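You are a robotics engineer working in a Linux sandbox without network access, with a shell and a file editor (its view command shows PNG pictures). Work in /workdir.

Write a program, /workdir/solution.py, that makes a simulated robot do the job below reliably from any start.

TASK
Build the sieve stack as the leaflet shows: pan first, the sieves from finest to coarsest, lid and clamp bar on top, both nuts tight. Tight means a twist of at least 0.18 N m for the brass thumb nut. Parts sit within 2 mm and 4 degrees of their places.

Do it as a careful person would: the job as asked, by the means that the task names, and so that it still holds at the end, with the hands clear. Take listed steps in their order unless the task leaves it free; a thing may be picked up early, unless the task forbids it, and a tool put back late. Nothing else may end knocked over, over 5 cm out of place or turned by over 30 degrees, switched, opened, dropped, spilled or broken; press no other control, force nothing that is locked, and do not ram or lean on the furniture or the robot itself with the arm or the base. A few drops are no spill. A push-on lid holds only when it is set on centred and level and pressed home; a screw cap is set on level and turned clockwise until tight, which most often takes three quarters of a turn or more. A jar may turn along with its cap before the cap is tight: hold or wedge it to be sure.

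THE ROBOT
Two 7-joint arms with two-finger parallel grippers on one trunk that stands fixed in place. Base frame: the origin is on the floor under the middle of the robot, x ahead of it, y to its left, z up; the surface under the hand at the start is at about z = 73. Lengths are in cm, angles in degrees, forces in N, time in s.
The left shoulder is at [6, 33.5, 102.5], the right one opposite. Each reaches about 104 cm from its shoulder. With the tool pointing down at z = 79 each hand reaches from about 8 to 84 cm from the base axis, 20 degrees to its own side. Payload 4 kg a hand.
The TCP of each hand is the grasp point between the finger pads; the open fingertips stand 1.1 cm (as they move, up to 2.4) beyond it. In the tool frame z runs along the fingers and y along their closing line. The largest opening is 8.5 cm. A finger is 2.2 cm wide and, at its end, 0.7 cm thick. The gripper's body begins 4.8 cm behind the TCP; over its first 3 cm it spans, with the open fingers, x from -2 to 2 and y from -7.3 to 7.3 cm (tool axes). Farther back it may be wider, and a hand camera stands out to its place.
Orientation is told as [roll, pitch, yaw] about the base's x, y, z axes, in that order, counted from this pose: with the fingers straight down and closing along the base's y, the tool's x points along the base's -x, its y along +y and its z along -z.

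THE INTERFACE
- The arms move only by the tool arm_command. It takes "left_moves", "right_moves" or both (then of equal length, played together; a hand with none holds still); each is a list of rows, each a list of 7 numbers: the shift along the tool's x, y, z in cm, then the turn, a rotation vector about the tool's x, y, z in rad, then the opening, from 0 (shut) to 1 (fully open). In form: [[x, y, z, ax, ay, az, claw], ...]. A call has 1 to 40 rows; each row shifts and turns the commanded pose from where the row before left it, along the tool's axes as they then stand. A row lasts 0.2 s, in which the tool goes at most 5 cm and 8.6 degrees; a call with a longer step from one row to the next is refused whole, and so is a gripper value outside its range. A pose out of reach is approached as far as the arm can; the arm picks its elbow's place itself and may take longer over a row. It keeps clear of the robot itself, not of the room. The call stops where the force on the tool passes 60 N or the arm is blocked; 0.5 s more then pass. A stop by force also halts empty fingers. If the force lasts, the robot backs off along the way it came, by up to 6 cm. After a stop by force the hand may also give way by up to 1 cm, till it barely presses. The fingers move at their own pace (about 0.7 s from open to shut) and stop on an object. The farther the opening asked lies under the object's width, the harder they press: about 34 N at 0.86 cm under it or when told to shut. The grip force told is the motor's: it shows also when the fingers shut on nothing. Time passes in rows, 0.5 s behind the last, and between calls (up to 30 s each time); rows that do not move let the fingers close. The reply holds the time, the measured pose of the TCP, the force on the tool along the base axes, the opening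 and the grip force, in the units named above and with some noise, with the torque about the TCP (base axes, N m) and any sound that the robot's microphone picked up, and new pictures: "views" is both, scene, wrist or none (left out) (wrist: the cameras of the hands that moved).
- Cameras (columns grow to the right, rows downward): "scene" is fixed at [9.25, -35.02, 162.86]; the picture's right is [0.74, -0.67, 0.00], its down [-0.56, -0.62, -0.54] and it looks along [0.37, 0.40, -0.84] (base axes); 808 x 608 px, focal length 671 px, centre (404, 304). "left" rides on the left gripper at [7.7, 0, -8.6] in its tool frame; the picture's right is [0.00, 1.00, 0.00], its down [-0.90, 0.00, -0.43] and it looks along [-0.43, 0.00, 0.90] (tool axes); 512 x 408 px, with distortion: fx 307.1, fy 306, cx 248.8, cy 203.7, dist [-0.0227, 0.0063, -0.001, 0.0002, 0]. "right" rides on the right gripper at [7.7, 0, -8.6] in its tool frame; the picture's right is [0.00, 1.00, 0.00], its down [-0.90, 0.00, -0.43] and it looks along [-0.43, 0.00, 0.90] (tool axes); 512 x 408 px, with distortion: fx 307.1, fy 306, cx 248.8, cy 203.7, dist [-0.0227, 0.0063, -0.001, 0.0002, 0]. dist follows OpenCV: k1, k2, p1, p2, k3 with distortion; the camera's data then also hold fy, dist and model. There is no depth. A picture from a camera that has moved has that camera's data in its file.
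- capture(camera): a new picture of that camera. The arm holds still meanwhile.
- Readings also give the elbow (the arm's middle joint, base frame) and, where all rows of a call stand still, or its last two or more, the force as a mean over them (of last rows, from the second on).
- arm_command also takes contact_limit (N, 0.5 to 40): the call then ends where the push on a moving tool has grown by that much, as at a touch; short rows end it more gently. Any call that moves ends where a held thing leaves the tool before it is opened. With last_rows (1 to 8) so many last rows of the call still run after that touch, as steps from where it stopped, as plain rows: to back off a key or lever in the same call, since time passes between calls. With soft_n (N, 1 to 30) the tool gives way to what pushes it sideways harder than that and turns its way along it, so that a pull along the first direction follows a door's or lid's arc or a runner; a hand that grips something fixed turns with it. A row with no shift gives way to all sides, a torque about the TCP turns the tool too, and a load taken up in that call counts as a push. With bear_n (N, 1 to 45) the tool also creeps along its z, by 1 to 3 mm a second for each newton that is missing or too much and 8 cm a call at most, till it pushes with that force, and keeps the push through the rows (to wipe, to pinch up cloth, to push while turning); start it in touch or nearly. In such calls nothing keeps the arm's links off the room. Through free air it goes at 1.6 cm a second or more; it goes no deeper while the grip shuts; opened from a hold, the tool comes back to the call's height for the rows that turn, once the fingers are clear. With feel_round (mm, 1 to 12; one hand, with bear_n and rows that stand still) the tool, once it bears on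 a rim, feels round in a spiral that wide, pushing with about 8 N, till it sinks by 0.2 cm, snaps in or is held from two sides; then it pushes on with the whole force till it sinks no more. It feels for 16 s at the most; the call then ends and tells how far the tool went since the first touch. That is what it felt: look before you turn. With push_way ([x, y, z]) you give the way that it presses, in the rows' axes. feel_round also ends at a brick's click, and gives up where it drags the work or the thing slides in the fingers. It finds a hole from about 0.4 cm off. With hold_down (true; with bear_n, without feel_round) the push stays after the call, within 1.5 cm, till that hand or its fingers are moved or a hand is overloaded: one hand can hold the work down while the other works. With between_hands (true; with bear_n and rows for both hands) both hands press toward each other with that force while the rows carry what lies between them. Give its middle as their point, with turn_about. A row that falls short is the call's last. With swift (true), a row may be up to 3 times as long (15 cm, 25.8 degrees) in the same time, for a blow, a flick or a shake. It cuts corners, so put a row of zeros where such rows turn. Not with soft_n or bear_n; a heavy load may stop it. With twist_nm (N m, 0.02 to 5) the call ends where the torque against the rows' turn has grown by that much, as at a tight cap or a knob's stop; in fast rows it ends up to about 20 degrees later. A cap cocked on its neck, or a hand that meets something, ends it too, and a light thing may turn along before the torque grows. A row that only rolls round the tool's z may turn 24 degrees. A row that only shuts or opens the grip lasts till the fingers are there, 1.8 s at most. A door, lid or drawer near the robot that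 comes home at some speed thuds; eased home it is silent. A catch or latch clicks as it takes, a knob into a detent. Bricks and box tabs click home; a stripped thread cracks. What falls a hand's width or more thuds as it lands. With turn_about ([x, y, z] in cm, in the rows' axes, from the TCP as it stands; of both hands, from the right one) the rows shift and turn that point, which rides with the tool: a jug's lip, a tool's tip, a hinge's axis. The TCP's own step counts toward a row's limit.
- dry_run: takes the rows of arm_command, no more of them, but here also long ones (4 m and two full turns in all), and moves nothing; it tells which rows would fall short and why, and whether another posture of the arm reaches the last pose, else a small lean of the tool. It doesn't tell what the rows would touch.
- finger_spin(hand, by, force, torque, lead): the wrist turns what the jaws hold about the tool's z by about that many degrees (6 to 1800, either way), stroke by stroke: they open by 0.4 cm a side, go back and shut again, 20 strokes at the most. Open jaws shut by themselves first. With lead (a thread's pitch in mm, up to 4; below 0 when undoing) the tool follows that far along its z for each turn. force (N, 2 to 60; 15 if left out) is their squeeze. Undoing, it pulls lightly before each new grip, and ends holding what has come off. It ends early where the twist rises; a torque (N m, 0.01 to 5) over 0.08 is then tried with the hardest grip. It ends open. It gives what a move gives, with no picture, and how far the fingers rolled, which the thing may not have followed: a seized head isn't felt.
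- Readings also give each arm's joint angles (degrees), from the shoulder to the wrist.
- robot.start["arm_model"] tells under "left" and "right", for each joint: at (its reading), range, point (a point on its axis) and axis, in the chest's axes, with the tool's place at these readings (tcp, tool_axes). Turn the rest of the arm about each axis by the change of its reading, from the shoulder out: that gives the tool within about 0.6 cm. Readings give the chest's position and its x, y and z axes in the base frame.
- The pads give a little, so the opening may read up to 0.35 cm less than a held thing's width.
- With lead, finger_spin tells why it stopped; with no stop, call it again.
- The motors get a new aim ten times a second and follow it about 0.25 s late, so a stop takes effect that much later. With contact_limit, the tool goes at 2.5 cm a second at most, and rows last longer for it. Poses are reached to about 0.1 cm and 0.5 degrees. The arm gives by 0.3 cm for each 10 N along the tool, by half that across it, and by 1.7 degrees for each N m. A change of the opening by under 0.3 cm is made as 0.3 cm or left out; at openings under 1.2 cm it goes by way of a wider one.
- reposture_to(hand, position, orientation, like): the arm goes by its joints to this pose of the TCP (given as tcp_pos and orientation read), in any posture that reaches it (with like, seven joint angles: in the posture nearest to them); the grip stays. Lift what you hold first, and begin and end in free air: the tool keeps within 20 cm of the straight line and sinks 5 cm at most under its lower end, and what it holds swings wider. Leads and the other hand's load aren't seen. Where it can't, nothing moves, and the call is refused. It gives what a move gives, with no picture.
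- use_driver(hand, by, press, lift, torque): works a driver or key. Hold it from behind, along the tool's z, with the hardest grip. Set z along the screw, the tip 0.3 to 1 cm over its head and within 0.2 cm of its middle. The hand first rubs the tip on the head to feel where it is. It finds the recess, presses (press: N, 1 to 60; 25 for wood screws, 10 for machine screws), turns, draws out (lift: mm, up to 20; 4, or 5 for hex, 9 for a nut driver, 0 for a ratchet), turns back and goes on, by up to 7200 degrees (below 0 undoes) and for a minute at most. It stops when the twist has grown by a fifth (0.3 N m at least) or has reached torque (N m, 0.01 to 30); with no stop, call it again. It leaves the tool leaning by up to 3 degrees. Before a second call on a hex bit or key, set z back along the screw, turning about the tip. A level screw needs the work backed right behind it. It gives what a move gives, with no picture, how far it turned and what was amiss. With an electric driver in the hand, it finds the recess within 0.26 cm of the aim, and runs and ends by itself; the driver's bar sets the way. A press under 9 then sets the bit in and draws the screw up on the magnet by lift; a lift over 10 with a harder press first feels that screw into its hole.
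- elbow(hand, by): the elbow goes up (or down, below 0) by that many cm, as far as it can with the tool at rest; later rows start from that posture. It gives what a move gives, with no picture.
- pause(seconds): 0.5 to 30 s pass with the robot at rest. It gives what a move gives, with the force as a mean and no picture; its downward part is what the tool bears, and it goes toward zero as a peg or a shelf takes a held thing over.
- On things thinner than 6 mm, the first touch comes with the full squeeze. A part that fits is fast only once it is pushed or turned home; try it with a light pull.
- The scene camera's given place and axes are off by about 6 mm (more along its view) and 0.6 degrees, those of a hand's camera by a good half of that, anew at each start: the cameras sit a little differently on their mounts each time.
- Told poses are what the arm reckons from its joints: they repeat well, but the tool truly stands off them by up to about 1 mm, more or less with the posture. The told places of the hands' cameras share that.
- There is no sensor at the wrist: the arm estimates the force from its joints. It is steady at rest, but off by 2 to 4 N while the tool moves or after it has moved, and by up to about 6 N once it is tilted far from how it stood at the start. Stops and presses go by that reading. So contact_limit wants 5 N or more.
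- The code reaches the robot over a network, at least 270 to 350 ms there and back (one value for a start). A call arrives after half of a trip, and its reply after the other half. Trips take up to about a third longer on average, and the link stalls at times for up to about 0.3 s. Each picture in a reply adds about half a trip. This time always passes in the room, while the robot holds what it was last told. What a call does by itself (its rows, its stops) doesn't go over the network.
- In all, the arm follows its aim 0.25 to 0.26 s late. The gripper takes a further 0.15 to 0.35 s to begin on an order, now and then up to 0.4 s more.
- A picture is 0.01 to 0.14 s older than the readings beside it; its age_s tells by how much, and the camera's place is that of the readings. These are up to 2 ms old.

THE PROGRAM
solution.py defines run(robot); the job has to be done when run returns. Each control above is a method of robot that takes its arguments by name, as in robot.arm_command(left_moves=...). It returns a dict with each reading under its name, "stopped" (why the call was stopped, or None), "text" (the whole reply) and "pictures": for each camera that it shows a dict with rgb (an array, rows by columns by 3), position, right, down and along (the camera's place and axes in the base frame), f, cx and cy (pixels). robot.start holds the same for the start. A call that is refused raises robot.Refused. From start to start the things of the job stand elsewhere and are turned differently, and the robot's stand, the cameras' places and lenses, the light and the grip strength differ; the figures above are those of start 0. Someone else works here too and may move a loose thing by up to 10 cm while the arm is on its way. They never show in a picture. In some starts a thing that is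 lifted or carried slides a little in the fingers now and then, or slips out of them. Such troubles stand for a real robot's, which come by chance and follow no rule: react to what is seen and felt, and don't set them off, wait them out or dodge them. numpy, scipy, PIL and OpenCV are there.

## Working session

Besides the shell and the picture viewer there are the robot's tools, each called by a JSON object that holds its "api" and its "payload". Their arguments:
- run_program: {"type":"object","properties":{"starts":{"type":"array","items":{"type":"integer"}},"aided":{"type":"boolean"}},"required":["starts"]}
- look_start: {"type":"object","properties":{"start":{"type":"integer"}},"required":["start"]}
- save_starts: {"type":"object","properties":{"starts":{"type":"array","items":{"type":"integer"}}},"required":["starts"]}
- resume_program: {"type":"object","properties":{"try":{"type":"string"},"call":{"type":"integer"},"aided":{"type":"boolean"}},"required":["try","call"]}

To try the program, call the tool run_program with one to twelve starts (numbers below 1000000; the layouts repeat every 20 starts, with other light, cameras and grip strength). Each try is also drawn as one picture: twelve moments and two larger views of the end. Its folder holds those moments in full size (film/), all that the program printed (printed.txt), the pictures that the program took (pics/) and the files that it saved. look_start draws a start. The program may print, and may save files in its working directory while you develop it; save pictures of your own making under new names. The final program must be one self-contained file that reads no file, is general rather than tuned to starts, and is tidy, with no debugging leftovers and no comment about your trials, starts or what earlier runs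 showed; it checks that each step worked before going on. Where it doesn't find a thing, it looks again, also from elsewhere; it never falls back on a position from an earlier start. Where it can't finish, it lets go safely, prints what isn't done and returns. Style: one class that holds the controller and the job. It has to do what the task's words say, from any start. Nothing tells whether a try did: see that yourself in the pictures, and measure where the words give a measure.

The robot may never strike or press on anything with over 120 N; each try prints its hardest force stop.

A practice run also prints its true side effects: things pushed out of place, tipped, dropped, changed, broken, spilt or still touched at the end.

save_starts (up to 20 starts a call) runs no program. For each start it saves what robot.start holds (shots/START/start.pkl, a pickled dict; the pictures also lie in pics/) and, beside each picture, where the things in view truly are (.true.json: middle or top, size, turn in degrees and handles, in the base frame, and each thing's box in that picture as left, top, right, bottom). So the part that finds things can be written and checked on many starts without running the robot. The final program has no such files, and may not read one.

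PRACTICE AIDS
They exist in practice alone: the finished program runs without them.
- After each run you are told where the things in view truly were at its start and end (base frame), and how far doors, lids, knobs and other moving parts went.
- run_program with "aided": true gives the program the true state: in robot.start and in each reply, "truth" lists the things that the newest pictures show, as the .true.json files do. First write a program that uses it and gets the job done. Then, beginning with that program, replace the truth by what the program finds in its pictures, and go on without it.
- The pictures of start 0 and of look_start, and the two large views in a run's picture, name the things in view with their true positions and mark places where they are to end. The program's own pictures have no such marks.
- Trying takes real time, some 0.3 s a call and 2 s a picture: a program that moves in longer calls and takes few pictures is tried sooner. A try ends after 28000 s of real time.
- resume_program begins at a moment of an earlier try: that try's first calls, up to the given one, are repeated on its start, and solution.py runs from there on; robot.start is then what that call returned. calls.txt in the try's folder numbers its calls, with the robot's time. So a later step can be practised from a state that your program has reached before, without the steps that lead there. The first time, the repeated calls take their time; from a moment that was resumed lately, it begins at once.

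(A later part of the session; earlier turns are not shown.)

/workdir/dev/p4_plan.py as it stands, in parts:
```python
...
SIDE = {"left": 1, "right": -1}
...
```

{"api": "run_program", "payload": {"starts": [1,2,3,4,5,6,7,8,10,11,12,13], "aided": true}}

```text
start 1: the program ran to its end; ended at 148 s after 89 calls; force stops 0; side effects: none; picture: runs/009_start1/film.png
truly, at the start (base frame, cm): bottom pan middle [52.3, -36.6, 75.7], turned 81.0 degrees; finest sieve middle [51.1, 21.5, 75.7], turned 147.0 degrees; fine sieve middle [36.9, -33.8, 75.7], turned -3.0 degrees; medium sieve middle [36.4, 36.5, 75.4], turned 67.0 degrees; coarse sieve middle [38.5, 14.2, 75.7], turned -98.0 degrees; sieve lid middle [58.1, -20.3, 75.2], turned 92.0 degrees; clamp bar middle [58.3, -3.6, 74.6], turned 96.0 degrees; brass thumb nut middle [38.8, 27.7, 75.0], turned 80.0 degrees; brass thumb nut middle [50.6, -23.0, 75.0], turned 89.0 degrees; grader base middle [43.5, -1.0, 83.9], turned -90.0 degrees; sieves board middle [46.5, -1.0, 73.5], turned -90.0 degrees; sieve stack leaflet middle [76.7, -5.2, 86.3], turned -83.0 degrees
truly, at the end (base frame, cm): bottom pan middle [52.3, -36.6, 75.7], turned 81.0 degrees; finest sieve middle [51.1, 21.5, 75.7], turned 147.0 degrees; fine sieve middle [36.9, -33.8, 75.7], turned -3.0 degrees; medium sieve middle [36.4, 36.5, 75.4], turned 67.0 degrees; coarse sieve middle [38.5, 14.2, 75.7], turned -98.0 degrees; sieve lid middle [58.1, -20.3, 75.2], turned 92.0 degrees; clamp bar middle [58.3, -3.6, 74.6], turned 96.0 degrees; brass thumb nut middle [38.8, 27.7, 75.0], turned 80.0 degrees; brass thumb nut middle [50.6, -23.0, 75.0], turned 89.0 degrees; grader base middle [43.5, -1.0,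 83.9], turned -90.0 degrees; sieves board middle [46.5, -1.0, 73.5], turned -90.0 degrees
wall start 10:05:27
[43.61 -1.29 73.45] 0.7569475950091641
left 9 45.6
[-0.11 -0.31  0.06] [-0.02 -0.05 -0.17] [43.47 -0.94 73.9 ] 0.7849317869298016
left 4 57.0
right 8 113.3
[ 0.21  0.01 -0.58] [-0.21 -0.02  0.25] [43.66 -0.99 74.  ] 0.7783895070490295
right 4 124.8
wall 205.1178469657898 10:08:52

start 2: the program ran to its end; ended at 128 s after 84 calls; force stops 0; side effects: none; picture: runs/009_start2/film.png
truly, at the start (base frame, cm): bottom pan middle [50.2, -23.1, 75.5], turned -3.0 degrees; finest sieve middle [66.6, 32.3, 75.7], turned 99.0 degrees; fine sieve middle [67.2, -21.5, 75.7], turned 155.0 degrees; medium sieve middle [60.3, 52.1, 75.3], turned -59.0 degrees; coarse sieve middle [50.5, 31.5, 75.7], turned -75.0 degrees; sieve lid middle [67.8, -1.0, 75.2], turned 166.0 degrees; clamp bar middle [65.0, 14.0, 74.6], turned -90.0 degrees; brass thumb nut middle [66.7, 41.3, 75.0], turned -115.0 degrees; brass thumb nut middle [64.8, -12.0, 75.0], turned -155.0 degrees; grader base middle [53.5, 14.0, 83.9], turned -90.0 degrees; sieves board middle [56.5, 14.0, 73.5], turned -90.0 degrees
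truly, at the end (base frame, cm): bottom pan middle [50.2, -23.1, 75.5], turned -3.0 degrees; finest sieve middle [66.6, 32.3, 75.7], turned 99.0 degrees; fine sieve middle [67.2, -21.5, 75.7], turned 155.0 degrees; medium sieve middle [60.3, 52.1, 75.3], turned -59.0 degrees; coarse sieve middle [50.5, 31.5, 75.7], turned -75.0 degrees; sieve lid middle [67.8, -1.0, 75.2], turned 166.0 degrees; clamp bar middle [65.0, 14.0, 74.6], turned -90.0 degrees; brass thumb nut middle [66.7, 41.3, 75.0], turned -115.0 degrees; brass thumb nut middle [64.8, -12.0, 75.0], turned -155.0 degrees; grader base middle [53.5, 14.0, 83.9], turned -90.0 degrees
wall start 10:04:25
[53.59 13.72 73.76] 0.7511108385805091
left 7 30.3
[ 0.34 -0.2  -0.12] [-0.35 -0.07 -0.24] [53.5  13.97 73.95] 0.7959661292911344
left 4 40.8
right 7 92.1
[ 0.31  0.25 -0.02] [0.1  0.37 0.08] [53.28 14.03 74.01] 0.6742807946278895
right 4 103.0
wall 164.5484848022461 10:07:10

start 3: the program ran to its end; ended at 125 s after 84 calls; force stops 0; side effects: none; picture: runs/009_start3/film.png
truly, at the start (base frame, cm): bottom pan middle [50.5, -20.0, 75.7], turned -87.0 degrees; finest sieve middle [71.1, 19.3, 75.7], turned -76.0 degrees; fine sieve middle [54.5, -34.0, 75.7], turned -26.0 degrees; medium sieve middle [63.3, 37.1, 75.3], turned -19.0 degrees; coarse sieve middle [56.6, 17.6, 75.7], turned 92.0 degrees; sieve lid middle [63.4, -21.1, 75.2], turned -108.0 degrees; clamp bar middle [71.3, -4.6, 74.6], turned -113.0 degrees; brass thumb nut middle [59.9, 25.2, 75.0], turned -169.0 degrees; brass thumb nut middle [72.1, -27.6, 75.0], turned 161.0 degrees; grader base middle [58.5, -1.0, 83.9], turned -90.0 degrees; sieves board middle [61.5, -1.0, 73.5], turned -90.0 degrees
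truly, at the end (base frame, cm): bottom pan middle [50.5, -20.0, 75.7], turned -87.0 degrees; finest sieve middle [71.1, 19.3, 75.7], turned -76.0 degrees; fine sieve middle [54.5, -34.0, 75.7], turned -26.0 degrees; medium sieve middle [63.3, 37.1, 75.3], turned -19.0 degrees; coarse sieve middle [56.6, 17.6, 75.7], turned 92.0 degrees; sieve lid middle [63.4, -21.1, 75.2], turned -108.0 degrees; clamp bar middle [71.3, -4.6, 74.6], turned -113.0 degrees; brass thumb nut middle [59.9, 25.2, 75.0], turned -169.0 degrees; grader base middle [58.5, -1.0, 83.9], turned -90.0 degrees
wall start 10:04:59
[57.78 -1.3  74.04] 0.7261617870319175
left 8 33.5
[-0.1  -0.02  0.31] [-0.78  0.33 -0.4 ] [58.39 -1.07 73.83] 0.5688801300391297
left 4 43.8
right 7 96.7
[-0.23 -0.09  0.25] [-0.06  0.13  0.25] [58.43 -0.94 74.03] 0.6646094722831061
right 4 107.3
wall 165.7273509502411 10:07:45

start 4: the program ran to its end; ended at 135 s after 86 calls; force stops 0; side effects: none; picture: runs/009_start4/film.png
truly, at the start (base frame, cm): bottom pan middle [47.7, -12.6, 75.7], turned 47.0 degrees; finest sieve middle [68.3, 23.3, 75.7], turned -113.0 degrees; fine sieve middle [43.4, -31.1, 75.5], turned -41.0 degrees; medium sieve middle [50.8, 38.0, 75.7], turned 119.0 degrees; coarse sieve middle [44.9, 25.5, 75.7], turned 150.0 degrees; sieve lid middle [68.2, -16.6, 75.2], turned 5.0 degrees; clamp bar middle [68.9, 1.7, 74.5], turned 105.0 degrees; brass thumb nut middle [59.8, 39.5, 75.0], turned -74.0 degrees; brass thumb nut middle [57.7, -34.1, 74.5], turned 12.0 degrees; grader base middle [53.5, 4.0, 83.9], turned -90.0 degrees; sieves board middle [56.5, 4.0, 73.5], turned -90.0 degrees
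truly, at the end (base frame, cm): bottom pan middle [47.7, -12.6, 75.7], turned 47.0 degrees; finest sieve middle [68.3, 23.3, 75.7], turned -113.0 degrees; fine sieve middle [43.4, -31.1, 75.5], turned -41.0 degrees; medium sieve middle [50.8, 38.0, 75.7], turned 119.0 degrees; coarse sieve middle [44.9, 25.5, 75.7], turned 150.0 degrees; sieve lid middle [68.2, -16.6, 75.2], turned 5.0 degrees; clamp bar middle [68.9, 1.7, 74.5], turned 105.0 degrees; brass thumb nut middle [59.8, 39.5, 75.0], turned -74.0 degrees; brass thumb nut middle [57.7, -34.1, 74.5], turned 12.0 degrees; grader base middle [53.5, 4.0, 83.9], turned -90.0 degrees
wall start 10:04:29
[53.37  3.71 74.1 ] 0.7312181940931479
left 8 34.0
[ 0.23 -0.06  0.21] [-0.26  0.03 -0.11] [53.46  3.98 73.98] 0.7266948597387181
left 4 45.1
right 7 96.9
[ 0.26  0.   -0.26] [ 0.    0.2  -0.42] [53.54  4.22 74.04] 0.7015559825871043
right 4 108.2
wall 172.36560893058777 10:07:21

start 5: the program ran to its end; ended at 125 s after 86 calls; force stops 0; side effects: none; picture: runs/009_start5/film.png
truly, at the start (base frame, cm): bottom pan middle [52.1, -25.2, 75.7], turned 172.0 degrees; finest sieve middle [51.6, 22.8, 75.7], turned -148.0 degrees; fine sieve middle [33.4, -23.0, 75.7], turned 58.0 degrees; medium sieve middle [46.5, 41.8, 75.4], turned 177.0 degrees; coarse sieve middle [33.5, 25.3, 75.7], turned 0.0 degrees; sieve lid middle [39.6, -10.7, 75.2], turned 95.0 degrees; clamp bar middle [50.9, -0.2, 74.6], turned 85.0 degrees; brass thumb nut middle [37.7, 34.8, 75.0], turned -137.0 degrees; brass thumb nut middle [31.0, -33.2, 74.5], turned 67.0 degrees; grader base middle [38.5, 4.0, 83.9], turned -90.0 degrees; sieves board middle [41.5, 4.0, 73.5], turned -90.0 degrees;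 sieve stack leaflet middle [71.0, 2.6, 86.3], turned -89.0 degrees
truly, at the end (base frame, cm): bottom pan middle [52.1, -25.2, 75.7], turned 172.0 degrees; finest sieve middle [51.6, 22.8, 75.7], turned -148.0 degrees; fine sieve middle [33.4, -23.0, 75.7], turned 58.0 degrees; medium sieve middle [46.5, 41.8, 75.4], turned 177.0 degrees; coarse sieve middle [33.5, 25.3, 75.7], turned 0.0 degrees; sieve lid middle [39.6, -10.7, 75.2], turned 95.0 degrees; clamp bar middle [50.9, -0.2, 74.6], turned 85.0 degrees; brass thumb nut middle [37.7, 34.8, 75.0], turned -137.0 degrees; brass thumb nut middle [31.0, -33.2, 74.5], turned 67.0 degrees; grader base middle [38.5, 4.0, 83.9], turned -90.0 degrees; sieves board middle [41.5, 4.0, 73.5], turned -90.0 degrees
wall start 10:05:27
[37.93  3.83 74.21] 0.7783667977945379
left 9 35.0
[-0.01  0.28  0.54] [-0.25 -0.01 -0.08] [38.49  4.06 73.92] 0.775196245295259
left 4 45.4
right 8 97.4
[-0.1   0.16  0.74] [ 0.21  0.2  -0.02] [38.56  3.92 74.03] 0.6911582470498977
right 4 108.3
brass thumb nut no view [inf inf inf inf]
wall 184.32134795188904 10:08:32

start 6: the program ran to its end; ended at 140 s after 90 calls; force stops 0; side effects: none; picture: runs/009_start6/film.png
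truly, at the start (base frame, cm): bottom pan middle [38.6, -7.3, 75.5], turned 140.0 degrees; finest sieve middle [61.2, 24.2, 75.7], turned 175.0 degrees; fine sieve middle [38.6, -20.2, 75.5], turned 56.0 degrees; medium sieve middle [41.2, 43.7, 75.7], turned 56.0 degrees; coarse sieve middle [45.1, 29.8, 75.7], turned 27.0 degrees; sieve lid middle [52.6, -9.3, 75.2], turned -15.0 degrees; clamp bar middle [60.0, 9.0, 74.6], turned -90.0 degrees; brass thumb nut middle [53.4, 40.7, 75.0], turned -124.0 degrees; brass thumb nut middle [61.0, -23.7, 75.0], turned -19.0 degrees; grader base middle [48.5, 9.0, 83.9], turned -90.0 degrees; sieves board middle [51.5, 9.0, 73.5], turned -90.0 degrees
truly, at the end (base frame, cm): bottom pan middle [38.6, -7.3, 75.5], turned 140.0 degrees; finest sieve middle [61.2, 24.2, 75.7], turned 175.0 degrees; fine sieve middle [38.6, -20.2, 75.5], turned 56.0 degrees; medium sieve middle [41.2, 43.7, 75.7], turned 56.0 degrees; coarse sieve middle [45.1, 29.8, 75.7], turned 27.0 degrees; sieve lid middle [52.6, -9.3, 75.2], turned -15.0 degrees; clamp bar middle [60.0, 9.0, 74.6], turned -90.0 degrees; brass thumb nut middle [53.4, 40.7, 75.0], turned -124.0 degrees; brass thumb nut middle [61.0, -23.7, 75.0], turned -19.0 degrees; grader base middle [48.5, 9.0, 83.9], turned -90.0 degrees; sieves board middle [51.5, 9.0, 73.5], turned -90.0 degrees
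wall start 10:05:00
[48.79  8.96 73.51] 0.7957962285533576
left 9 36.1
[ 0.19  0.12 -0.39] [ 0.16 -0.03  0.29] [48.5   9.05 73.91] 0.8090356699657645
left 4 47.3
right 8 98.3
[0.01 0.03 0.22] [-0.29  0.64  0.08] [48.54  8.91 74.03] 0.7272965547228133
right 4 109.9
wall 184.07922291755676 10:08:04

start 7: the program ran to its end; ended at 145 s after 90 calls; force stops 0; side effects: none; picture: runs/009_start7/film.png
truly, at the start (base frame, cm): bottom pan middle [57.0, -25.6, 75.7], turned 124.0 degrees; finest sieve middle [57.6, 29.2, 75.7], turned -178.0 degrees; fine sieve middle [39.0, -11.4, 75.6], turned 84.0 degrees; medium sieve middle [47.0, 46.4, 75.4], turned 124.0 degrees; coarse sieve middle [38.2, 32.4, 75.4], turned 149.0 degrees; sieve lid middle [53.0, -7.2, 75.2], turned -7.0 degrees; clamp bar middle [60.0, 9.0, 74.6], turned -90.0 degrees; brass thumb nut middle [57.8, 40.3, 75.0], turned -73.0 degrees; brass thumb nut middle [41.5, -27.9, 74.6], turned 72.0 degrees; grader base middle [48.5, 9.0, 83.9], turned -90.0 degrees; sieves board middle [51.5, 9.0, 73.5], turned -90.0 degrees; sieve stack leaflet middle [86.2, 7.9, 86.3], turned -88.0 degrees
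truly, at the end (base frame, cm): bottom pan middle [57.0, -25.6, 75.7], turned 124.0 degrees; finest sieve middle [57.6, 29.2, 75.7], turned -178.0 degrees; fine sieve middle [39.0, -11.4, 75.6], turned 84.0 degrees; medium sieve middle [47.0, 46.4, 75.4], turned 124.0 degrees; coarse sieve middle [38.2, 32.4, 75.4], turned 149.0 degrees; sieve lid middle [53.0, -7.2, 75.2], turned -7.0 degrees; clamp bar middle [60.0, 9.0, 74.6], turned -90.0 degrees; brass thumb nut middle [57.8, 40.3, 75.0], turned -73.0 degrees; brass thumb nut middle [41.5, -27.9, 74.6], turned 72.0 degrees; grader base middle [48.5, 9.0, 83.9], turned -90.0 degrees; sieves board middle [51.5, 9.0, 73.5], turned -90.0 degrees
wall start 10:05:03
[48.17  8.88 74.31] 0.8148845987414889
left 9 37.0
[-0.07  0.11  0.41] [-0.08  0.12  0.29] [48.4   8.98 73.92] 0.78353559430433
left 4 48.3
right 7 105.8
[-0.19  0.25 -0.22] [ 0.1   0.38 -0.04] [48.54  9.15 74.  ] 0.7310939132823128
right 4 117.5
wall 186.43389701843262 10:08:09

start 8: the program ran to its end; ended at 127 s after 82 calls; force stops 0; side effects: none; picture: runs/009_start8/film.png
truly, at the start (base frame, cm): bottom pan middle [46.6, -11.7, 75.7], turned 63.0 degrees; finest sieve middle [62.0, 25.0, 75.7], turned -86.0 degrees; fine sieve middle [50.6, -31.8, 75.7], turned 22.0 degrees; medium sieve middle [47.6, 37.5, 75.7], turned -58.0 degrees; coarse sieve middle [45.3, 20.6, 75.7], turned 4.0 degrees; sieve lid middle [61.9, -16.8, 75.2], turned -73.0 degrees; clamp bar middle [68.1, 5.9, 74.6], turned -70.0 degrees; brass thumb nut middle [66.8, 37.9, 75.0], turned -31.0 degrees; brass thumb nut middle [63.3, -31.6, 75.0], turned 90.0 degrees; grader base middle [53.5, 4.0, 83.9], turned -90.0 degrees; sieves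 board middle [56.5, 4.0, 73.5], turned -90.0 degrees
truly, at the end (base frame, cm): bottom pan middle [46.6, -11.7, 75.7], turned 63.0 degrees; finest sieve middle [62.0, 25.0, 75.7], turned -86.0 degrees; fine sieve middle [50.6, -31.8, 75.7], turned 22.0 degrees; medium sieve middle [47.6, 37.5, 75.7], turned -58.0 degrees; coarse sieve middle [45.3, 20.6, 75.7], turned 4.0 degrees; sieve lid middle [61.9, -16.8, 75.2], turned -73.0 degrees; clamp bar middle [68.1, 5.9, 74.6], turned -70.0 degrees; brass thumb nut middle [66.8, 37.9, 75.0], turned -31.0 degrees; brass thumb nut middle [63.3, -31.6, 75.0], turned 90.0 degrees; grader base middle [53.5, 4.0, 83.9], turned -90.0 degrees
wall start 10:04:24
[53.62  3.91 74.1 ] 0.7640298807760761
left 8 34.1
[-0.01 -0.08 -0.  ] [-0.09  0.26  0.26] [53.53  4.06 74.01] 0.7916510135583916
left 4 44.9
right 7 93.8
[-0.03  0.05  0.25] [ 0.29  0.06 -0.15] [53.61  4.04 74.08] 0.7737775997385392
right 4 105.5
wall 156.65290713310242 10:07:01

start 10: the program ran to its end; ended at 138 s after 88 calls; force stops 0; side effects: none; picture: runs/009_start10/film.png
truly, at the start (base frame, cm): bottom pan middle [44.5, -20.4, 75.7], turned 17.0 degrees; finest sieve middle [49.0, 18.4, 75.7], turned -102.0 degrees; fine sieve middle [38.6, -32.8, 75.7], turned -139.0 degrees; medium sieve middle [37.8, 37.5, 75.3], turned -145.0 degrees; coarse sieve middle [35.5, 14.9, 75.7], turned 177.0 degrees; sieve lid middle [57.3, -20.9, 75.2], turned -95.0 degrees; clamp bar middle [58.8, 3.1, 74.6], turned 123.0 degrees; brass thumb nut middle [51.0, 36.9, 74.0], turned 112.0 degrees; brass thumb nut middle [53.8, -32.9, 75.0], turned -140.0 degrees; grader base middle [43.5, -1.0, 83.9], turned -90.0 degrees;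 sieves board middle [46.5, -1.0, 73.5], turned -90.0 degrees; sieve stack leaflet middle [78.3, 0.2, 86.3], turned -96.0 degrees
truly, at the end (base frame, cm): bottom pan middle [44.5, -20.4, 75.7], turned 17.0 degrees; finest sieve middle [49.0, 18.4, 75.7], turned -102.0 degrees; fine sieve middle [38.6, -32.8, 75.7], turned -139.0 degrees; medium sieve middle [37.8, 37.5, 75.3], turned -145.0 degrees; coarse sieve middle [35.5, 14.9, 75.7], turned 177.0 degrees; sieve lid middle [57.3, -20.9, 75.2], turned -95.0 degrees; clamp bar middle [58.8, 3.1, 74.6], turned 123.0 degrees; brass thumb nut middle [51.0, 36.9, 74.0], turned 112.0 degrees; brass thumb nut middle [53.8, -32.9, 75.0], turned -140.0 degrees; grader base middle [43.5, -1.0, 83.9], turned -90.0 degrees; sieves board middle [46.5, -1.0, 73.5], turned -90.0 degrees
wall start 10:04:25
[43.21 -1.3  73.77] 0.7041810427134065
left 8 34.6
[-0.03  0.11 -0.07] [-0.33  0.2  -0.14] [43.51 -1.08 73.88] 0.7376925078068773
left 4 45.4
right 8 105.3
[-0.31 -0.23  0.53] [-1.13 -0.22  0.1 ] [43.32 -1.   73.9 ] 0.6404800358497144
right 4 116.7
wall 180.9433901309967 10:07:26

start 11: the program ran to its end; ended at 136 s after 81 calls; force stops 0; side effects: none; picture: runs/009_start11/film.png
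truly, at the start (base frame, cm): bottom pan middle [52.4, -25.4, 75.7], turned -88.0 degrees; finest sieve middle [64.5, 11.7, 75.7], turned 24.0 degrees; fine sieve middle [53.2, -37.8, 75.7], turned -166.0 degrees; medium sieve middle [70.6, 26.2, 75.7], turned 128.0 degrees; coarse sieve middle [50.6, 11.1, 75.7], turned 80.0 degrees; sieve lid middle [66.3, -28.5, 75.2], turned -166.0 degrees; clamp bar middle [73.3, -10.0, 74.6], turned -118.0 degrees; brass thumb nut middle [54.8, 32.3, 74.0], turned -155.0 degrees; brass thumb nut middle [69.7, -36.8, 75.0], turned -73.0 degrees; grader base middle [58.5, -6.0, 83.9], turned -90.0 degrees; sieves board middle [61.5, -6.0, 73.5], turned -90.0 degrees
truly, at the end (base frame, cm): bottom pan middle [52.4, -25.4, 75.7], turned -88.0 degrees; finest sieve middle [64.5, 11.7, 75.7], turned 24.0 degrees; fine sieve middle [53.2, -37.8, 75.7], turned -166.0 degrees; medium sieve middle [70.6, 26.2, 75.7], turned 128.0 degrees; coarse sieve middle [50.6, 11.1, 75.7], turned 80.0 degrees; sieve lid middle [66.3, -28.5, 75.2], turned -166.0 degrees; clamp bar middle [73.3, -10.0, 74.6], turned -118.0 degrees; brass thumb nut middle [54.8, 32.3, 74.0], turned -155.0 degrees; brass thumb nut middle [69.7, -36.8, 75.0], turned -73.0 degrees; grader base middle [58.5, -6.0, 83.9], turned -90.0 degrees
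wall start 10:04:56
[57.99 -6.04 74.14] 0.7683127774297349
left 8 45.4
[-0.29  0.31  0.08] [-0.01 -0.37  0.29] [58.53 -6.07 73.91] 0.7313035569792518
left 4 56.8
clamp bar no view [inf inf inf inf]
right 7 103.0
[0.27 0.21 0.24] [-0.24  0.21 -0.25] [58.53 -5.82 74.06] 0.6913202792100721
right 4 115.2
wall 168.2555923461914 10:07:44

start 12: the program ran to its end; ended at 128 s after 82 calls; force stops 0; side effects: none; picture: runs/009_start12/film.png
truly, at the start (base frame, cm): bottom pan middle [54.8, -11.7, 75.7], turned -108.0 degrees; finest sieve middle [66.9, 27.4, 75.7], turned 176.0 degrees; fine sieve middle [62.5, -28.6, 75.7], turned 174.0 degrees; medium sieve middle [52.5, 41.3, 75.4], turned -27.0 degrees; coarse sieve middle [49.7, 19.5, 75.7], turned 70.0 degrees; sieve lid middle [72.9, -12.0, 75.2], turned -59.0 degrees; clamp bar middle [70.0, 4.0, 74.6], turned -90.0 degrees; brass thumb nut middle [66.4, 40.9, 74.6], turned 115.0 degrees; brass thumb nut middle [70.7, -24.0, 75.0], turned 134.0 degrees; grader base middle [58.5, 4.0, 83.9], turned -90.0 degrees; sieves board middle [61.5, 4.0, 73.5], turned -90.0 degrees
truly, at the end (base frame, cm): bottom pan middle [54.8, -11.7, 75.7], turned -108.0 degrees; finest sieve middle [66.9, 27.4, 75.7], turned 176.0 degrees; fine sieve middle [62.5, -28.6, 75.7], turned 174.0 degrees; medium sieve middle [52.5, 41.3, 75.4], turned -27.0 degrees; coarse sieve middle [49.7, 19.5, 75.7], turned 70.0 degrees; clamp bar middle [70.0, 4.0, 74.6], turned -90.0 degrees; brass thumb nut middle [66.4, 40.9, 74.6], turned 115.0 degrees; brass thumb nut middle [70.7, -24.0, 75.0], turned 134.0 degrees; grader base middle [58.5, 4.0, 83.9], turned -90.0 degrees
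wall start 10:05:29
[58.05  3.93 74.98] 0.7945662500351586
left 7 31.5
[ 0.17  0.07 -0.2 ] [-0.04  0.41  0.37] [58.48  4.09 73.94] 0.7648475640932162
left 4 42.2
right 7 96.8
[ 0.15 -0.08  1.03] [-0.18  0.11 -0.11] [58.57  3.89 74.04] 0.7857812077936996
right 4 108.2
wall 179.82729840278625 10:08:29

start 13: the program ran to its end; ended at 138 s after 88 calls; force stops 0; side effects: none; picture: runs/009_start13/film.png
truly, at the start (base frame, cm): bottom pan middle [33.9, -12.6, 75.6], turned -156.0 degrees; finest sieve middle [58.3, 18.9, 75.7], turned 5.0 degrees; fine sieve middle [59.4, -28.3, 75.5], turned -32.0 degrees; medium sieve middle [36.2, 32.9, 75.7], turned 24.0 degrees; coarse sieve middle [40.5, 21.5, 75.7], turned -75.0 degrees; sieve lid middle [56.7, -16.4, 75.2], turned 79.0 degrees; clamp bar middle [58.4, 0.6, 74.6], turned 137.0 degrees; brass thumb nut middle [53.5, 36.7, 75.0], turned -23.0 degrees; brass thumb nut middle [50.2, -30.6, 75.0], turned -75.0 degrees; grader base middle [43.5, 4.0, 83.9], turned -90.0 degrees; sieves board middle [46.5, 4.0, 73.5], turned -90.0 degrees
truly, at the end (base frame, cm): bottom pan middle [33.9, -12.6, 75.6], turned -156.0 degrees; finest sieve middle [58.3, 18.9, 75.7], turned 5.0 degrees; fine sieve middle [59.4, -28.3, 75.5], turned -32.0 degrees; medium sieve middle [36.2, 32.9, 75.7], turned 24.0 degrees; coarse sieve middle [40.5, 21.5, 75.7], turned -75.0 degrees; sieve lid middle [56.7, -16.4, 75.2], turned 79.0 degrees; clamp bar middle [58.4, 0.6, 74.6], turned 137.0 degrees; brass thumb nut middle [53.5, 36.7, 75.0], turned -23.0 degrees; brass thumb nut middle [50.2, -30.6, 75.0], turned -75.0 degrees; grader base middle [43.5, 4.0, 83.9], turned -90.0 degrees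; sieves board middle [46.5, 4.0, 73.5], turned -90.0 degrees
wall start 10:05:32
[42.9   4.08 74.2 ] 0.7868661086774548
left 9 36.6
[-0.27  0.11  0.43] [-0.25 -0.03 -0.14] [43.48  3.97 73.94] 0.8028563030120048
left 4 47.6
right 7 95.9
[-0.16  0.21 -0.26] [ 0.29  0.22 -0.25] [43.42  3.98 74.08] 0.7944054964337806
right 4 107.3
wall 199.79119348526 10:08:52
```

{"api": "run_program", "payload": {"starts": [15,17,18,19], "aided": true}}

```text
start 15: the program ran to its end; ended at 138 s after 86 calls; force stops 0; side effects: none; picture: runs/010_start15/film.png
truly, at the start (base frame, cm): bottom pan middle [60.9, -6.8, 75.7], turned 25.0 degrees; finest sieve middle [62.4, 32.7, 75.7], turned -132.0 degrees; fine sieve middle [58.9, -22.6, 75.7], turned 13.0 degrees; medium sieve middle [64.5, 46.1, 75.5], turned -113.0 degrees; coarse sieve middle [50.3, 27.1, 75.7], turned 13.0 degrees; sieve lid middle [74.7, -6.7, 75.0], turned -150.0 degrees; clamp bar middle [73.6, 13.4, 74.6], turned -56.0 degrees; brass thumb nut middle [74.7, 37.1, 74.5], turned -27.0 degrees; brass thumb nut middle [72.3, -17.6, 75.0], turned 30.0 degrees; grader base middle [58.5, 9.0, 83.9], turned -90.0 degrees; sieves board middle [61.5, 9.0, 73.5], turned -90.0 degrees
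truly, at the end (base frame, cm): bottom pan middle [60.9, -6.8, 75.7], turned 25.0 degrees; finest sieve middle [62.4, 32.7, 75.7], turned -132.0 degrees; fine sieve middle [58.9, -22.6, 75.7], turned 13.0 degrees; medium sieve middle [64.5, 46.1, 75.5], turned -113.0 degrees; coarse sieve middle [50.3, 27.1, 75.7], turned 13.0 degrees; sieve lid middle [74.7, -6.7, 75.0], turned -150.0 degrees; clamp bar middle [73.6, 13.4, 74.6], turned -56.0 degrees; brass thumb nut middle [74.7, 37.1, 74.5], turned -27.0 degrees; brass thumb nut middle [72.3, -17.6, 75.0], turned 30.0 degrees; grader base middle [58.5, 9.0, 83.9], turned -90.0 degrees
wall start 10:09:46
[58.38  8.36 74.09] 0.771061471389906
left 7 32.6
[ 0.23  0.02 -0.28] [-0.14 -0.09  0.72] [58.58  8.94 73.94] 0.7237648330663853
left 4 44.4
right 7 100.3
[ 0.53  0.05 -0.16] [ 0.41  0.02 -0.18] [58.42  9.04 74.02] 0.7695874535802847
right 4 112.9
wall 169.76805877685547 10:12:36

start 17: the program ran to its end; ended at 136 s after 86 calls; force stops 0; side effects: none; picture: runs/010_start17/film.png
truly, at the start (base frame, cm): bottom pan middle [40.5, -13.5, 75.7], turned -90.0 degrees; finest sieve middle [54.6, 20.6, 75.7], turned -57.0 degrees; fine sieve middle [35.0, -24.4, 75.7], turned 23.0 degrees; medium sieve middle [44.9, 42.9, 75.2], turned 14.0 degrees; coarse sieve middle [36.4, 21.9, 75.7], turned -85.0 degrees; sieve lid middle [54.6, -29.6, 75.2], turned -27.0 degrees; clamp bar middle [55.0, 4.0, 74.6], turned -90.0 degrees; brass thumb nut middle [56.6, 38.5, 75.0], turned 9.0 degrees; brass thumb nut middle [44.8, -24.1, 75.0], turned 101.0 degrees; grader base middle [43.5, 4.0, 83.9], turned -90.0 degrees; sieves board middle [46.5, 4.0, 73.5], turned -90.0 degrees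; sieve stack leaflet middle [78.1, 2.9, 86.3], turned -104.0 degrees
truly, at the end (base frame, cm): bottom pan middle [40.5, -13.5, 75.7], turned -90.0 degrees; finest sieve middle [54.6, 20.6, 75.7], turned -57.0 degrees; fine sieve middle [35.0, -24.4, 75.7], turned 23.0 degrees; medium sieve middle [44.9, 42.9, 75.2], turned 14.0 degrees; coarse sieve middle [36.4, 21.9, 75.7], turned -85.0 degrees; sieve lid middle [54.6, -29.6, 75.2], turned -27.0 degrees; clamp bar middle [55.0, 4.0, 74.6], turned -90.0 degrees; brass thumb nut middle [56.6, 38.5, 75.0], turned 9.0 degrees; brass thumb nut middle [44.8, -24.1, 75.0], turned 101.0 degrees; grader base middle [43.5, 4.0, 83.9], turned -90.0 degrees; sieves board middle [46.5, 4.0, 73.5], turned -90.0 degrees
wall start 10:09:47
[43.6   3.78 74.09] 0.7564404953011479
left 9 37.3
[0.15 0.01 0.12] [ 0.21  0.25 -0.22] [43.52  3.98 73.97] 0.8007619885777639
left 4 48.6
right 7 102.2
[-0.22  0.23  0.39] [-0.25 -0.04 -0.08] [43.4   4.04 74.05] 0.7430016768669333
right 4 114.1
wall 175.6338233947754 10:12:43

start 18: the program ran to its end; ended at 133 s after 92 calls; force stops 0; side effects: none; picture: runs/010_start18/film.png
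truly, at the start (base frame, cm): bottom pan middle [50.5, -23.5, 75.7], turned -90.0 degrees; finest sieve middle [45.8, 30.6, 75.6], turned -176.0 degrees; fine sieve middle [46.7, -35.2, 75.7], turned 85.0 degrees; medium sieve middle [60.3, 31.1, 75.5], turned -75.0 degrees; coarse sieve middle [47.6, 12.2, 75.7], turned 4.0 degrees; sieve lid middle [59.2, -41.4, 75.2], turned 124.0 degrees; clamp bar middle [67.5, -3.8, 74.6], turned -117.0 degrees; brass thumb nut middle [59.8, 19.6, 75.0], turned 79.0 degrees; brass thumb nut middle [69.8, -22.7, 74.5], turned 154.0 degrees; grader base middle [53.5, -6.0, 83.9], turned -90.0 degrees; sieves board middle [56.5, -6.0, 73.5], turned -90.0 degrees
truly, at the end (base frame, cm): bottom pan middle [50.5, -23.5, 75.7], turned -90.0 degrees; finest sieve middle [45.8, 30.6, 75.6], turned -176.0 degrees; fine sieve middle [46.7, -35.2, 75.7], turned 85.0 degrees; medium sieve middle [60.3, 31.1, 75.5], turned -75.0 degrees; coarse sieve middle [47.6, 12.2, 75.7], turned 4.0 degrees; sieve lid middle [59.2, -41.4, 75.2], turned 124.0 degrees; clamp bar middle [67.5, -3.8, 74.6], turned -117.0 degrees; brass thumb nut middle [59.8, 19.6, 75.0], turned 79.0 degrees; brass thumb nut middle [69.8, -22.7, 74.5], turned 154.0 degrees; grader base middle [53.5, -6.0, 83.9], turned -90.0 degrees
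06905125141459
left 4 46.4
   dry: right hand would fall short: row 16 (row 16: joint 1 at its end (1 is at the shoulder); short by 0.4 cm and 6.0 degrees; another posture of the arm reaches the last pose)
   dry: right hand would fall short: row 19 (row 19: joint 1 at its end (1 is at the shoulder); short by 0.7 cm and 7.0 degrees; another posture of the arm reaches the last pose)
   dry: right hand would fall short: row 15, 16 (row 15: joint 1 at its end (1 is at the shoulder); short by 0.5 cm and 4.0 degrees; another posture of the arm reaches the last pose)
   dry: right hand would fall short: row 18, 19 (row 18: joint 1 at its end (1 is at the shoulder); short by 0.4 cm and 4.0 degrees; another posture of the arm reaches the last pose)
   dry: right hand would fall short: row 9, 10, 11, 12, 13, 14, 15, 16, 17, 18, 19, 20, 21 (row 9: joint 1 at its end (1 is at the shoulder); short by 0.6 cm and 7.0 degrees; another posture of the arm reaches the last pose)
   dry: right hand would fall short: row 9, 10, 11, 12, 13, 14, 15, 16, 17, 18, 19, 20, 21 (row 9: joint 1 at its end (1 is at the shoulder); short by 0.3 cm and 3.0 degrees; another posture of the arm reaches the last pose)
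   dry: right hand would fall short: row 13, 14, 15, 16, 17, 18, 19, 20, 21, 22, 23 (row 13: joint 1 at its end (1 is at the shoulder); short by 0.5 cm and 4.0 degrees; another posture of the arm reaches the last pose)
   dry: right hand would fall short: row 13, 14, 15, 16, 17, 18, 19, 20, 21, 22, 23, 24 (row 13: joint 1 at its end (1 is at the shoulder); short by 0.5 cm and 7.0 degrees; another posture of the arm reaches the last pose)
right 5 103.4
[ 0.21 -0.09 -0.14] [-0.09  0.27  0.03] [53.43 -5.84 74.  ] 0.7807644836312372
   dry: right hand would fall short: row 6, 7 (row 6: joint 1 at its end (1 is at the shoulder); short by 0.5 cm and 2.0 degrees; another posture of the arm reaches the last pose)
   dry: right hand would fall short: row 10 (row 10: joint 1 at its end (1 is at the shoulder); short by 2.5 cm and 0.0 degrees; another posture of the arm reaches the last pose)
   dry: right hand would fall short: row 10 (row 10: joint 1 at its end (1 is at the shoulder); short by 2.1 cm and 5.0 degrees; another posture of the arm reaches the last pose)
   dry: right hand would fall short: row 13 (row 13: joint 1 at its end (1 is at the shoulder); short by 2.1 cm and 0.0 degrees; another posture of the arm reaches the last pose)
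right 3 113.1
wall 174.46546578407288 10:12:37

start 19: the program ran to its end; ended at 158 s after 91 calls; force stops 0; side effects: none; picture: runs/010_start19/film.png
truly, at the start (base frame, cm): bottom pan middle [33.6, -24.9, 75.5], turned -5.0 degrees; finest sieve middle [56.8, 11.1, 75.7], turned 105.0 degrees; fine sieve middle [38.3, -41.6, 75.7], turned -28.0 degrees; medium sieve middle [38.6, 31.1, 75.5], turned -157.0 degrees; coarse sieve middle [43.5, 8.6, 75.7], turned 104.0 degrees; sieve lid middle [46.1, -21.9, 75.2], turned -173.0 degrees; clamp bar middle [55.0, -6.0, 74.6], turned -90.0 degrees; brass thumb nut middle [50.5, 28.7, 75.0], turned -150.0 degrees; brass thumb nut middle [41.3, -32.9, 75.0], turned -119.0 degrees; grader base middle [43.5, -6.0, 83.9], turned -90.0 degrees; sieves board middle [46.5, -6.0, 73.5], turned -90.0 degrees
truly, at the end (base frame, cm): bottom pan middle [33.6, -24.9, 75.5], turned -5.0 degrees; finest sieve middle [56.8, 11.1, 75.7], turned 105.0 degrees; fine sieve middle [38.3, -41.6, 75.7], turned -28.0 degrees; medium sieve middle [38.6, 31.1, 75.5], turned -157.0 degrees; coarse sieve middle [43.5, 8.6, 75.7], turned 104.0 degrees; sieve lid middle [46.1, -21.9, 75.2], turned -173.0 degrees; clamp bar middle [55.0, -6.0, 74.6], turned -90.0 degrees; brass thumb nut middle [50.5, 28.7, 75.0], turned -150.0 degrees; brass thumb nut middle [41.3, -32.9, 75.0], turned -119.0 degrees; grader base middle [43.5, -6.0, 83.9], turned -90.0 degrees; sieves board middle [46.5, -6.0, 73.5], turned -90.0 degrees
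wall start 10:09:42
[43.55 -5.94 74.18] 0.7698645020403512
left 8 44.5
[ 0.14  0.22 -0.11] [-0.69  0.36  0.24] [43.4  -5.98 73.92] 0.8217120179762251
left 4 55.9
right 9 119.8
[-0.07 -0.27  0.09] [-0.14  0.02  0.01] [43.48 -5.94 73.96] 0.7657258825877863
right 4 131.3
wall 198.04480862617493 10:13:00
```

```bash
cd /workdir && cat >> dev/util.py <<'E'
def load(d): return pickle.load(open(d+'/log.pkl','rb'))
def rundir(i,runs=('008','009','010')): return [d for r in runs for d in glob.glob(f'/workdir/runs/{r}_start{i}')][0]
E
cat > /tmp/a.py <<'E'
import sys; sys.path.insert(0,'dev')
from util import *
log=load(rundir(18))
for n,t,k,r in log:
    if n=='arm_command' and 'right_moves' in k: print(str(t)[:20],r['right_tcp_pos'],r['right_orientation'],r['right_joint angles'],r['right_elbow'])
print([r for n,t,k,r in log if n=='dry_run'][0])
# elbow extremes
for i in range(20):
    log=load(rundir(i)); b=[t for t in log[0][3]['truth'] if 'base' in t['name']][0]['centre']
    e=np.array([r['right_elbow'] for n,t,k,r in log[1:] if n=='arm_command']); q={h:np.array([r[h+'_joint angles'] for n,t,k,r in log[1:] if n=='arm_command']) for h in SIDE}
    print(i,'start elbow',round(log[0][3]['right_elbow'][1]-b[1]),'min',round(e[:,1].min()-b[1]),'q1',q['left'][:,0].min(),q['left'][:,0].max(),q['right'][:,0].min(),q['right'][:,0].max(),'q2',q['left'][:,1].min(),q['right'][:,1].min())
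E
python3 /tmp/a.py
```

```text
home [41.97, -19.98, 106.01] [0.0, -0.1, -25.1] [141.5, -28.7, 94.2, 94.0, 28.8, 84.4, 105.1] [22.11, -44.3, 139.68]
home [42.12, -40.44, 100.0] [-0.2, 0.2, -90.1] [112.6, -22.8, 108.2, 104.2, 22.8, 70.1, 78.7] [13.31, -46.98, 141.49]
calib [48.51, -11.34, 98.91] [-0.1, 0.1, -29.8] [166.1, -41.5, 108.8, 85.6, 39.4, 81.1, 91.2] [33.0, -38.3, 134.41]
calib [48.55, -11.39, 98.91] [0.2, -0.1, -90.0] [171.2, -34.4, 123.9, 85.7, 29.1, 75.3, 40.0] [29.3, -35.1, 137.51]
calib [48.53, -11.38, 98.95] [0.0, 0.0, -149.8] [171.5, -34.1, 124.7, 85.6, 28.5, 75.2, -19.2] [29.11, -34.9, 137.6]
calib [48.63, -11.49, 98.95] [-0.2, 0.0, 150.0] [171.4, -33.9, 125.2, 85.6, 28.1, 74.9, -78.9] [29.0, -34.89, 137.71]
calib [56.45, -11.26, 100.97] [-0.1, 19.7, -60.0] [162.4, -64.3, 85.3, 62.9, 49.8, 98.1, 66.9] [42.19, -43.31, 121.3]
survey [61.97, -31.92, 97.64] [0.1, 0.0, -45.0] [148.3, -63.5, 87.9, 68.2, 65.8, 101.3, 95.5] [38.41, -51.72, 121.8]
survey [56.57, -40.57, 96.75] [-0.1, 8.1, -90.1] [128.8, -61.8, 87.6, 79.2, 55.5, 93.1, 58.9] [29.9, -61.01, 122.91]
survey [54.51, -24.68, 96.69] [0.0, -0.3, -120.1] [148.9, -51.3, 99.1, 85.0, 50.6, 86.3, 10.7] [34.4, -48.59, 129.29]
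('close', 'sieve lid [59.28, -43.71, 84.25] [-0.1, 0.1, -89.9] [132.4, -68.7, 100.0, 83.6, 67.4, 83.2, 57.3] [33.21, -60.9, 118.41]
('close', 'fine siev [46.78, -37.48, 84.65] [0.0, 0.0, -90.0] [126.0, -61.7, 95.5, 111.6, 65.0, 75.3, 37.1] [28.62, -61.99, 123.02]
('close', 'bottom pa [50.68, -25.7, 84.74] [0.0, -0.1, -90.0] [145.2, -61.7, 99.5, 103.3, 63.8, 75.6, 27.4] [36.9, -52.9, 123.0]
('close', 'brass thu [69.87, -25.45, 82.13] [0.0, -0.1, -90.0] [162.0, -73.9, 105.9, 57.3, 68.0, 86.0, 53.8] [44.68, -44.2, 114.7]
('close', 'brass thu [68.71, -22.17, 83.67] [0.0, -22.2, -29.9] [162.9, -67.6, 107.6, 83.3, 87.7, 77.4, 85.2] [43.38, -43.01, 119.11]
('close', 'brass thu [69.87, -22.52, 83.81] [-0.1, -14.8, -89.9] [175.2, -72.7, 112.2, 49.0, 73.7, 95.1, 50.4] [46.02, -34.89, 115.62]
('close', 'brass thu [42.03, -40.39, 99.9] [0.3, 0.0, -90.0] [112.5, -50.2, 75.9, 105.0, 48.5, 90.7, 47.0] [19.2, -62.08, 129.89]
{'stopped': None, 'text': 'every row is in reach', 'every row is in reach': '', 'truth': [{'name': 'bottom pan', 'centre': [50.5, -23.5, 75.7], 'size': [8.0, 8.0, 3.4], 'yaw': -90.0, 'tilt': 0, 'foot_top_z': [74.0, 77.4]}, {'name': 'finest sieve', 'centre': [45.8, 30.6, 75.6], 'size': [8.0, 8.0, 3.4], 'yaw': -176.0, 'tilt': 16, 'foot_top_z': [72.8, 78.4]}, {'name': 'fine sieve', 'centre': [46.7, -35.2, 75.7], 'size': [8.0, 8.0, 3.4], 'yaw': 85.0, 'tilt': 0, 'foot_top_z': [74.0, 77.4]}, {'name': 'medium sieve', 'centre': [60.3, 31.1, 75.5], 'size': [8.0, 8.0, 3.4], 'yaw': -75.0, 'tilt': 14, 'foot_top_z': [72.7, 78.3]}, {'name': 'coarse sieve', 'centre': [47.6, 12.2, 75.7], 'size': [8.0, 8.0, 3.4], 'yaw': 4.0, 'tilt': 0, 'foot_top_z': [74.0, 77.4]}, {'name': 'sieve lid', 'centre': [59.2, -41.4, 75.2], 'size': [8.0, 8.0, 2.4], 'yaw': 124.0, 'tilt': 0, 'foot_top_z': [74.0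, 76.4]}, {'name': 'clamp bar', 'centre': [67.5, -3.8, 74.6], 'size': [16.0, 2.6, 1.2], 'yaw': -117.0, 'tilt': 0, 'foot_top_z': [74.0, 75.2]}, {'name': 'brass thumb nut', 'centre': [59.8, 19.6, 75.0], 'size': [3.1, 3.1, 2.0], 'yaw': 79.0, 'tilt': 0, 'foot_top_z': [74.0, 76.0]}, {'name': 'brass thumb nut', 'centre': [69.8, -22.7, 74.5], 'size': [3.1, 3.1, 2.0], 'yaw': 154.0, 'tilt': 24, 'foot_top_z': [72.8, 76.2]}, {'name': 'grader base', 'centre': [53.5, -6.0, 83.9], 'size': [17.0, 11.0, 19.8], 'yaw': -90.0, 'tilt': 0, 'foot_top_z': [74.0, 93.8]}, {'name': 'sieves board', 'centre': [56.5, -6.0, 73.5], 'size': [72.0, 24.0, 1.0], 'yaw': -90.0, 'tilt': 0, 'foot_top_z': [73.0, 74.0]}], 'pictures': {}}
0 start elbow -57 min -51 q1 -27.6 41.1 -43.1 41.8 q2 11.4 20.2
1 start elbow -24 min -34 q1 -10.1 55.6 -7.6 65.4 q2 4.2 3.9
2 start elbow -50 min -50 q1 -28.8 32.7 -12.1 52.5 q2 12.1 14.3
3 start elbow -44 min -47 q1 -12.0 46.7 -48.5 34.9 q2 10.3 17.8
4 start elbow -53 min -52 q1 -20.8 41.7 -40.0 42.2 q2 10.9 17.7
5 start elbow -52 min -51 q1 -21.7 54.0 -59.2 44.6 q2 -3.8 -4.0
6 start elbow -55 min -51 q1 -34.4 35.3 -28.3 51.2 q2 12.5 16.0
7 start elbow -47 min -49 q1 -39.5 30.8 -19.7 52.8 q2 13.6 13.6
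8 start elbow -56 min -51 q1 -25.3 40.4 -43.1 42.0 q2 11.6 19.1
9 start elbow -48 min -49 q1 -37.8 31.4 -19.1 46.2 q2 13.8 13.3
10 start elbow -49 min -48 q1 -14.5 54.1 -60.9 36.3 q2 3.4 8.1
11 start elbow -21 min -30 q1 -3.7 52.0 -6.3 54.8 q2 10.3 10.2
12 start elbow -45 min -48 q1 -20.5 41.2 -33.6 42.9 q2 10.7 15.2
13 start elbow -54 min -51 q1 -38.6 39.1 -51.2 43.7 q2 3.9 9.7
14 start elbow -45 min -47 q1 -27.7 32.8 0.5 54.0 q2 12.0 11.5
15 start elbow -46 min -48 q1 -37.8 30.0 -14.5 46.8 q2 13.0 12.4
16 start elbow -42 min -47 q1 -54.5 30.7 1.2 74.8 q2 -10.5 1.3
17 start elbow -54 min -50 q1 -37.3 39.7 -46.5 44.0 q2 4.6 9.0
18 start elbow -48 min -56 q1 0.6 55.0 112.5 175.2 q2 10.1 -73.9
19 start elbow -20 min -31 q1 13.9 74.1 -12.6 60.7 q2 4.6 4.8
```

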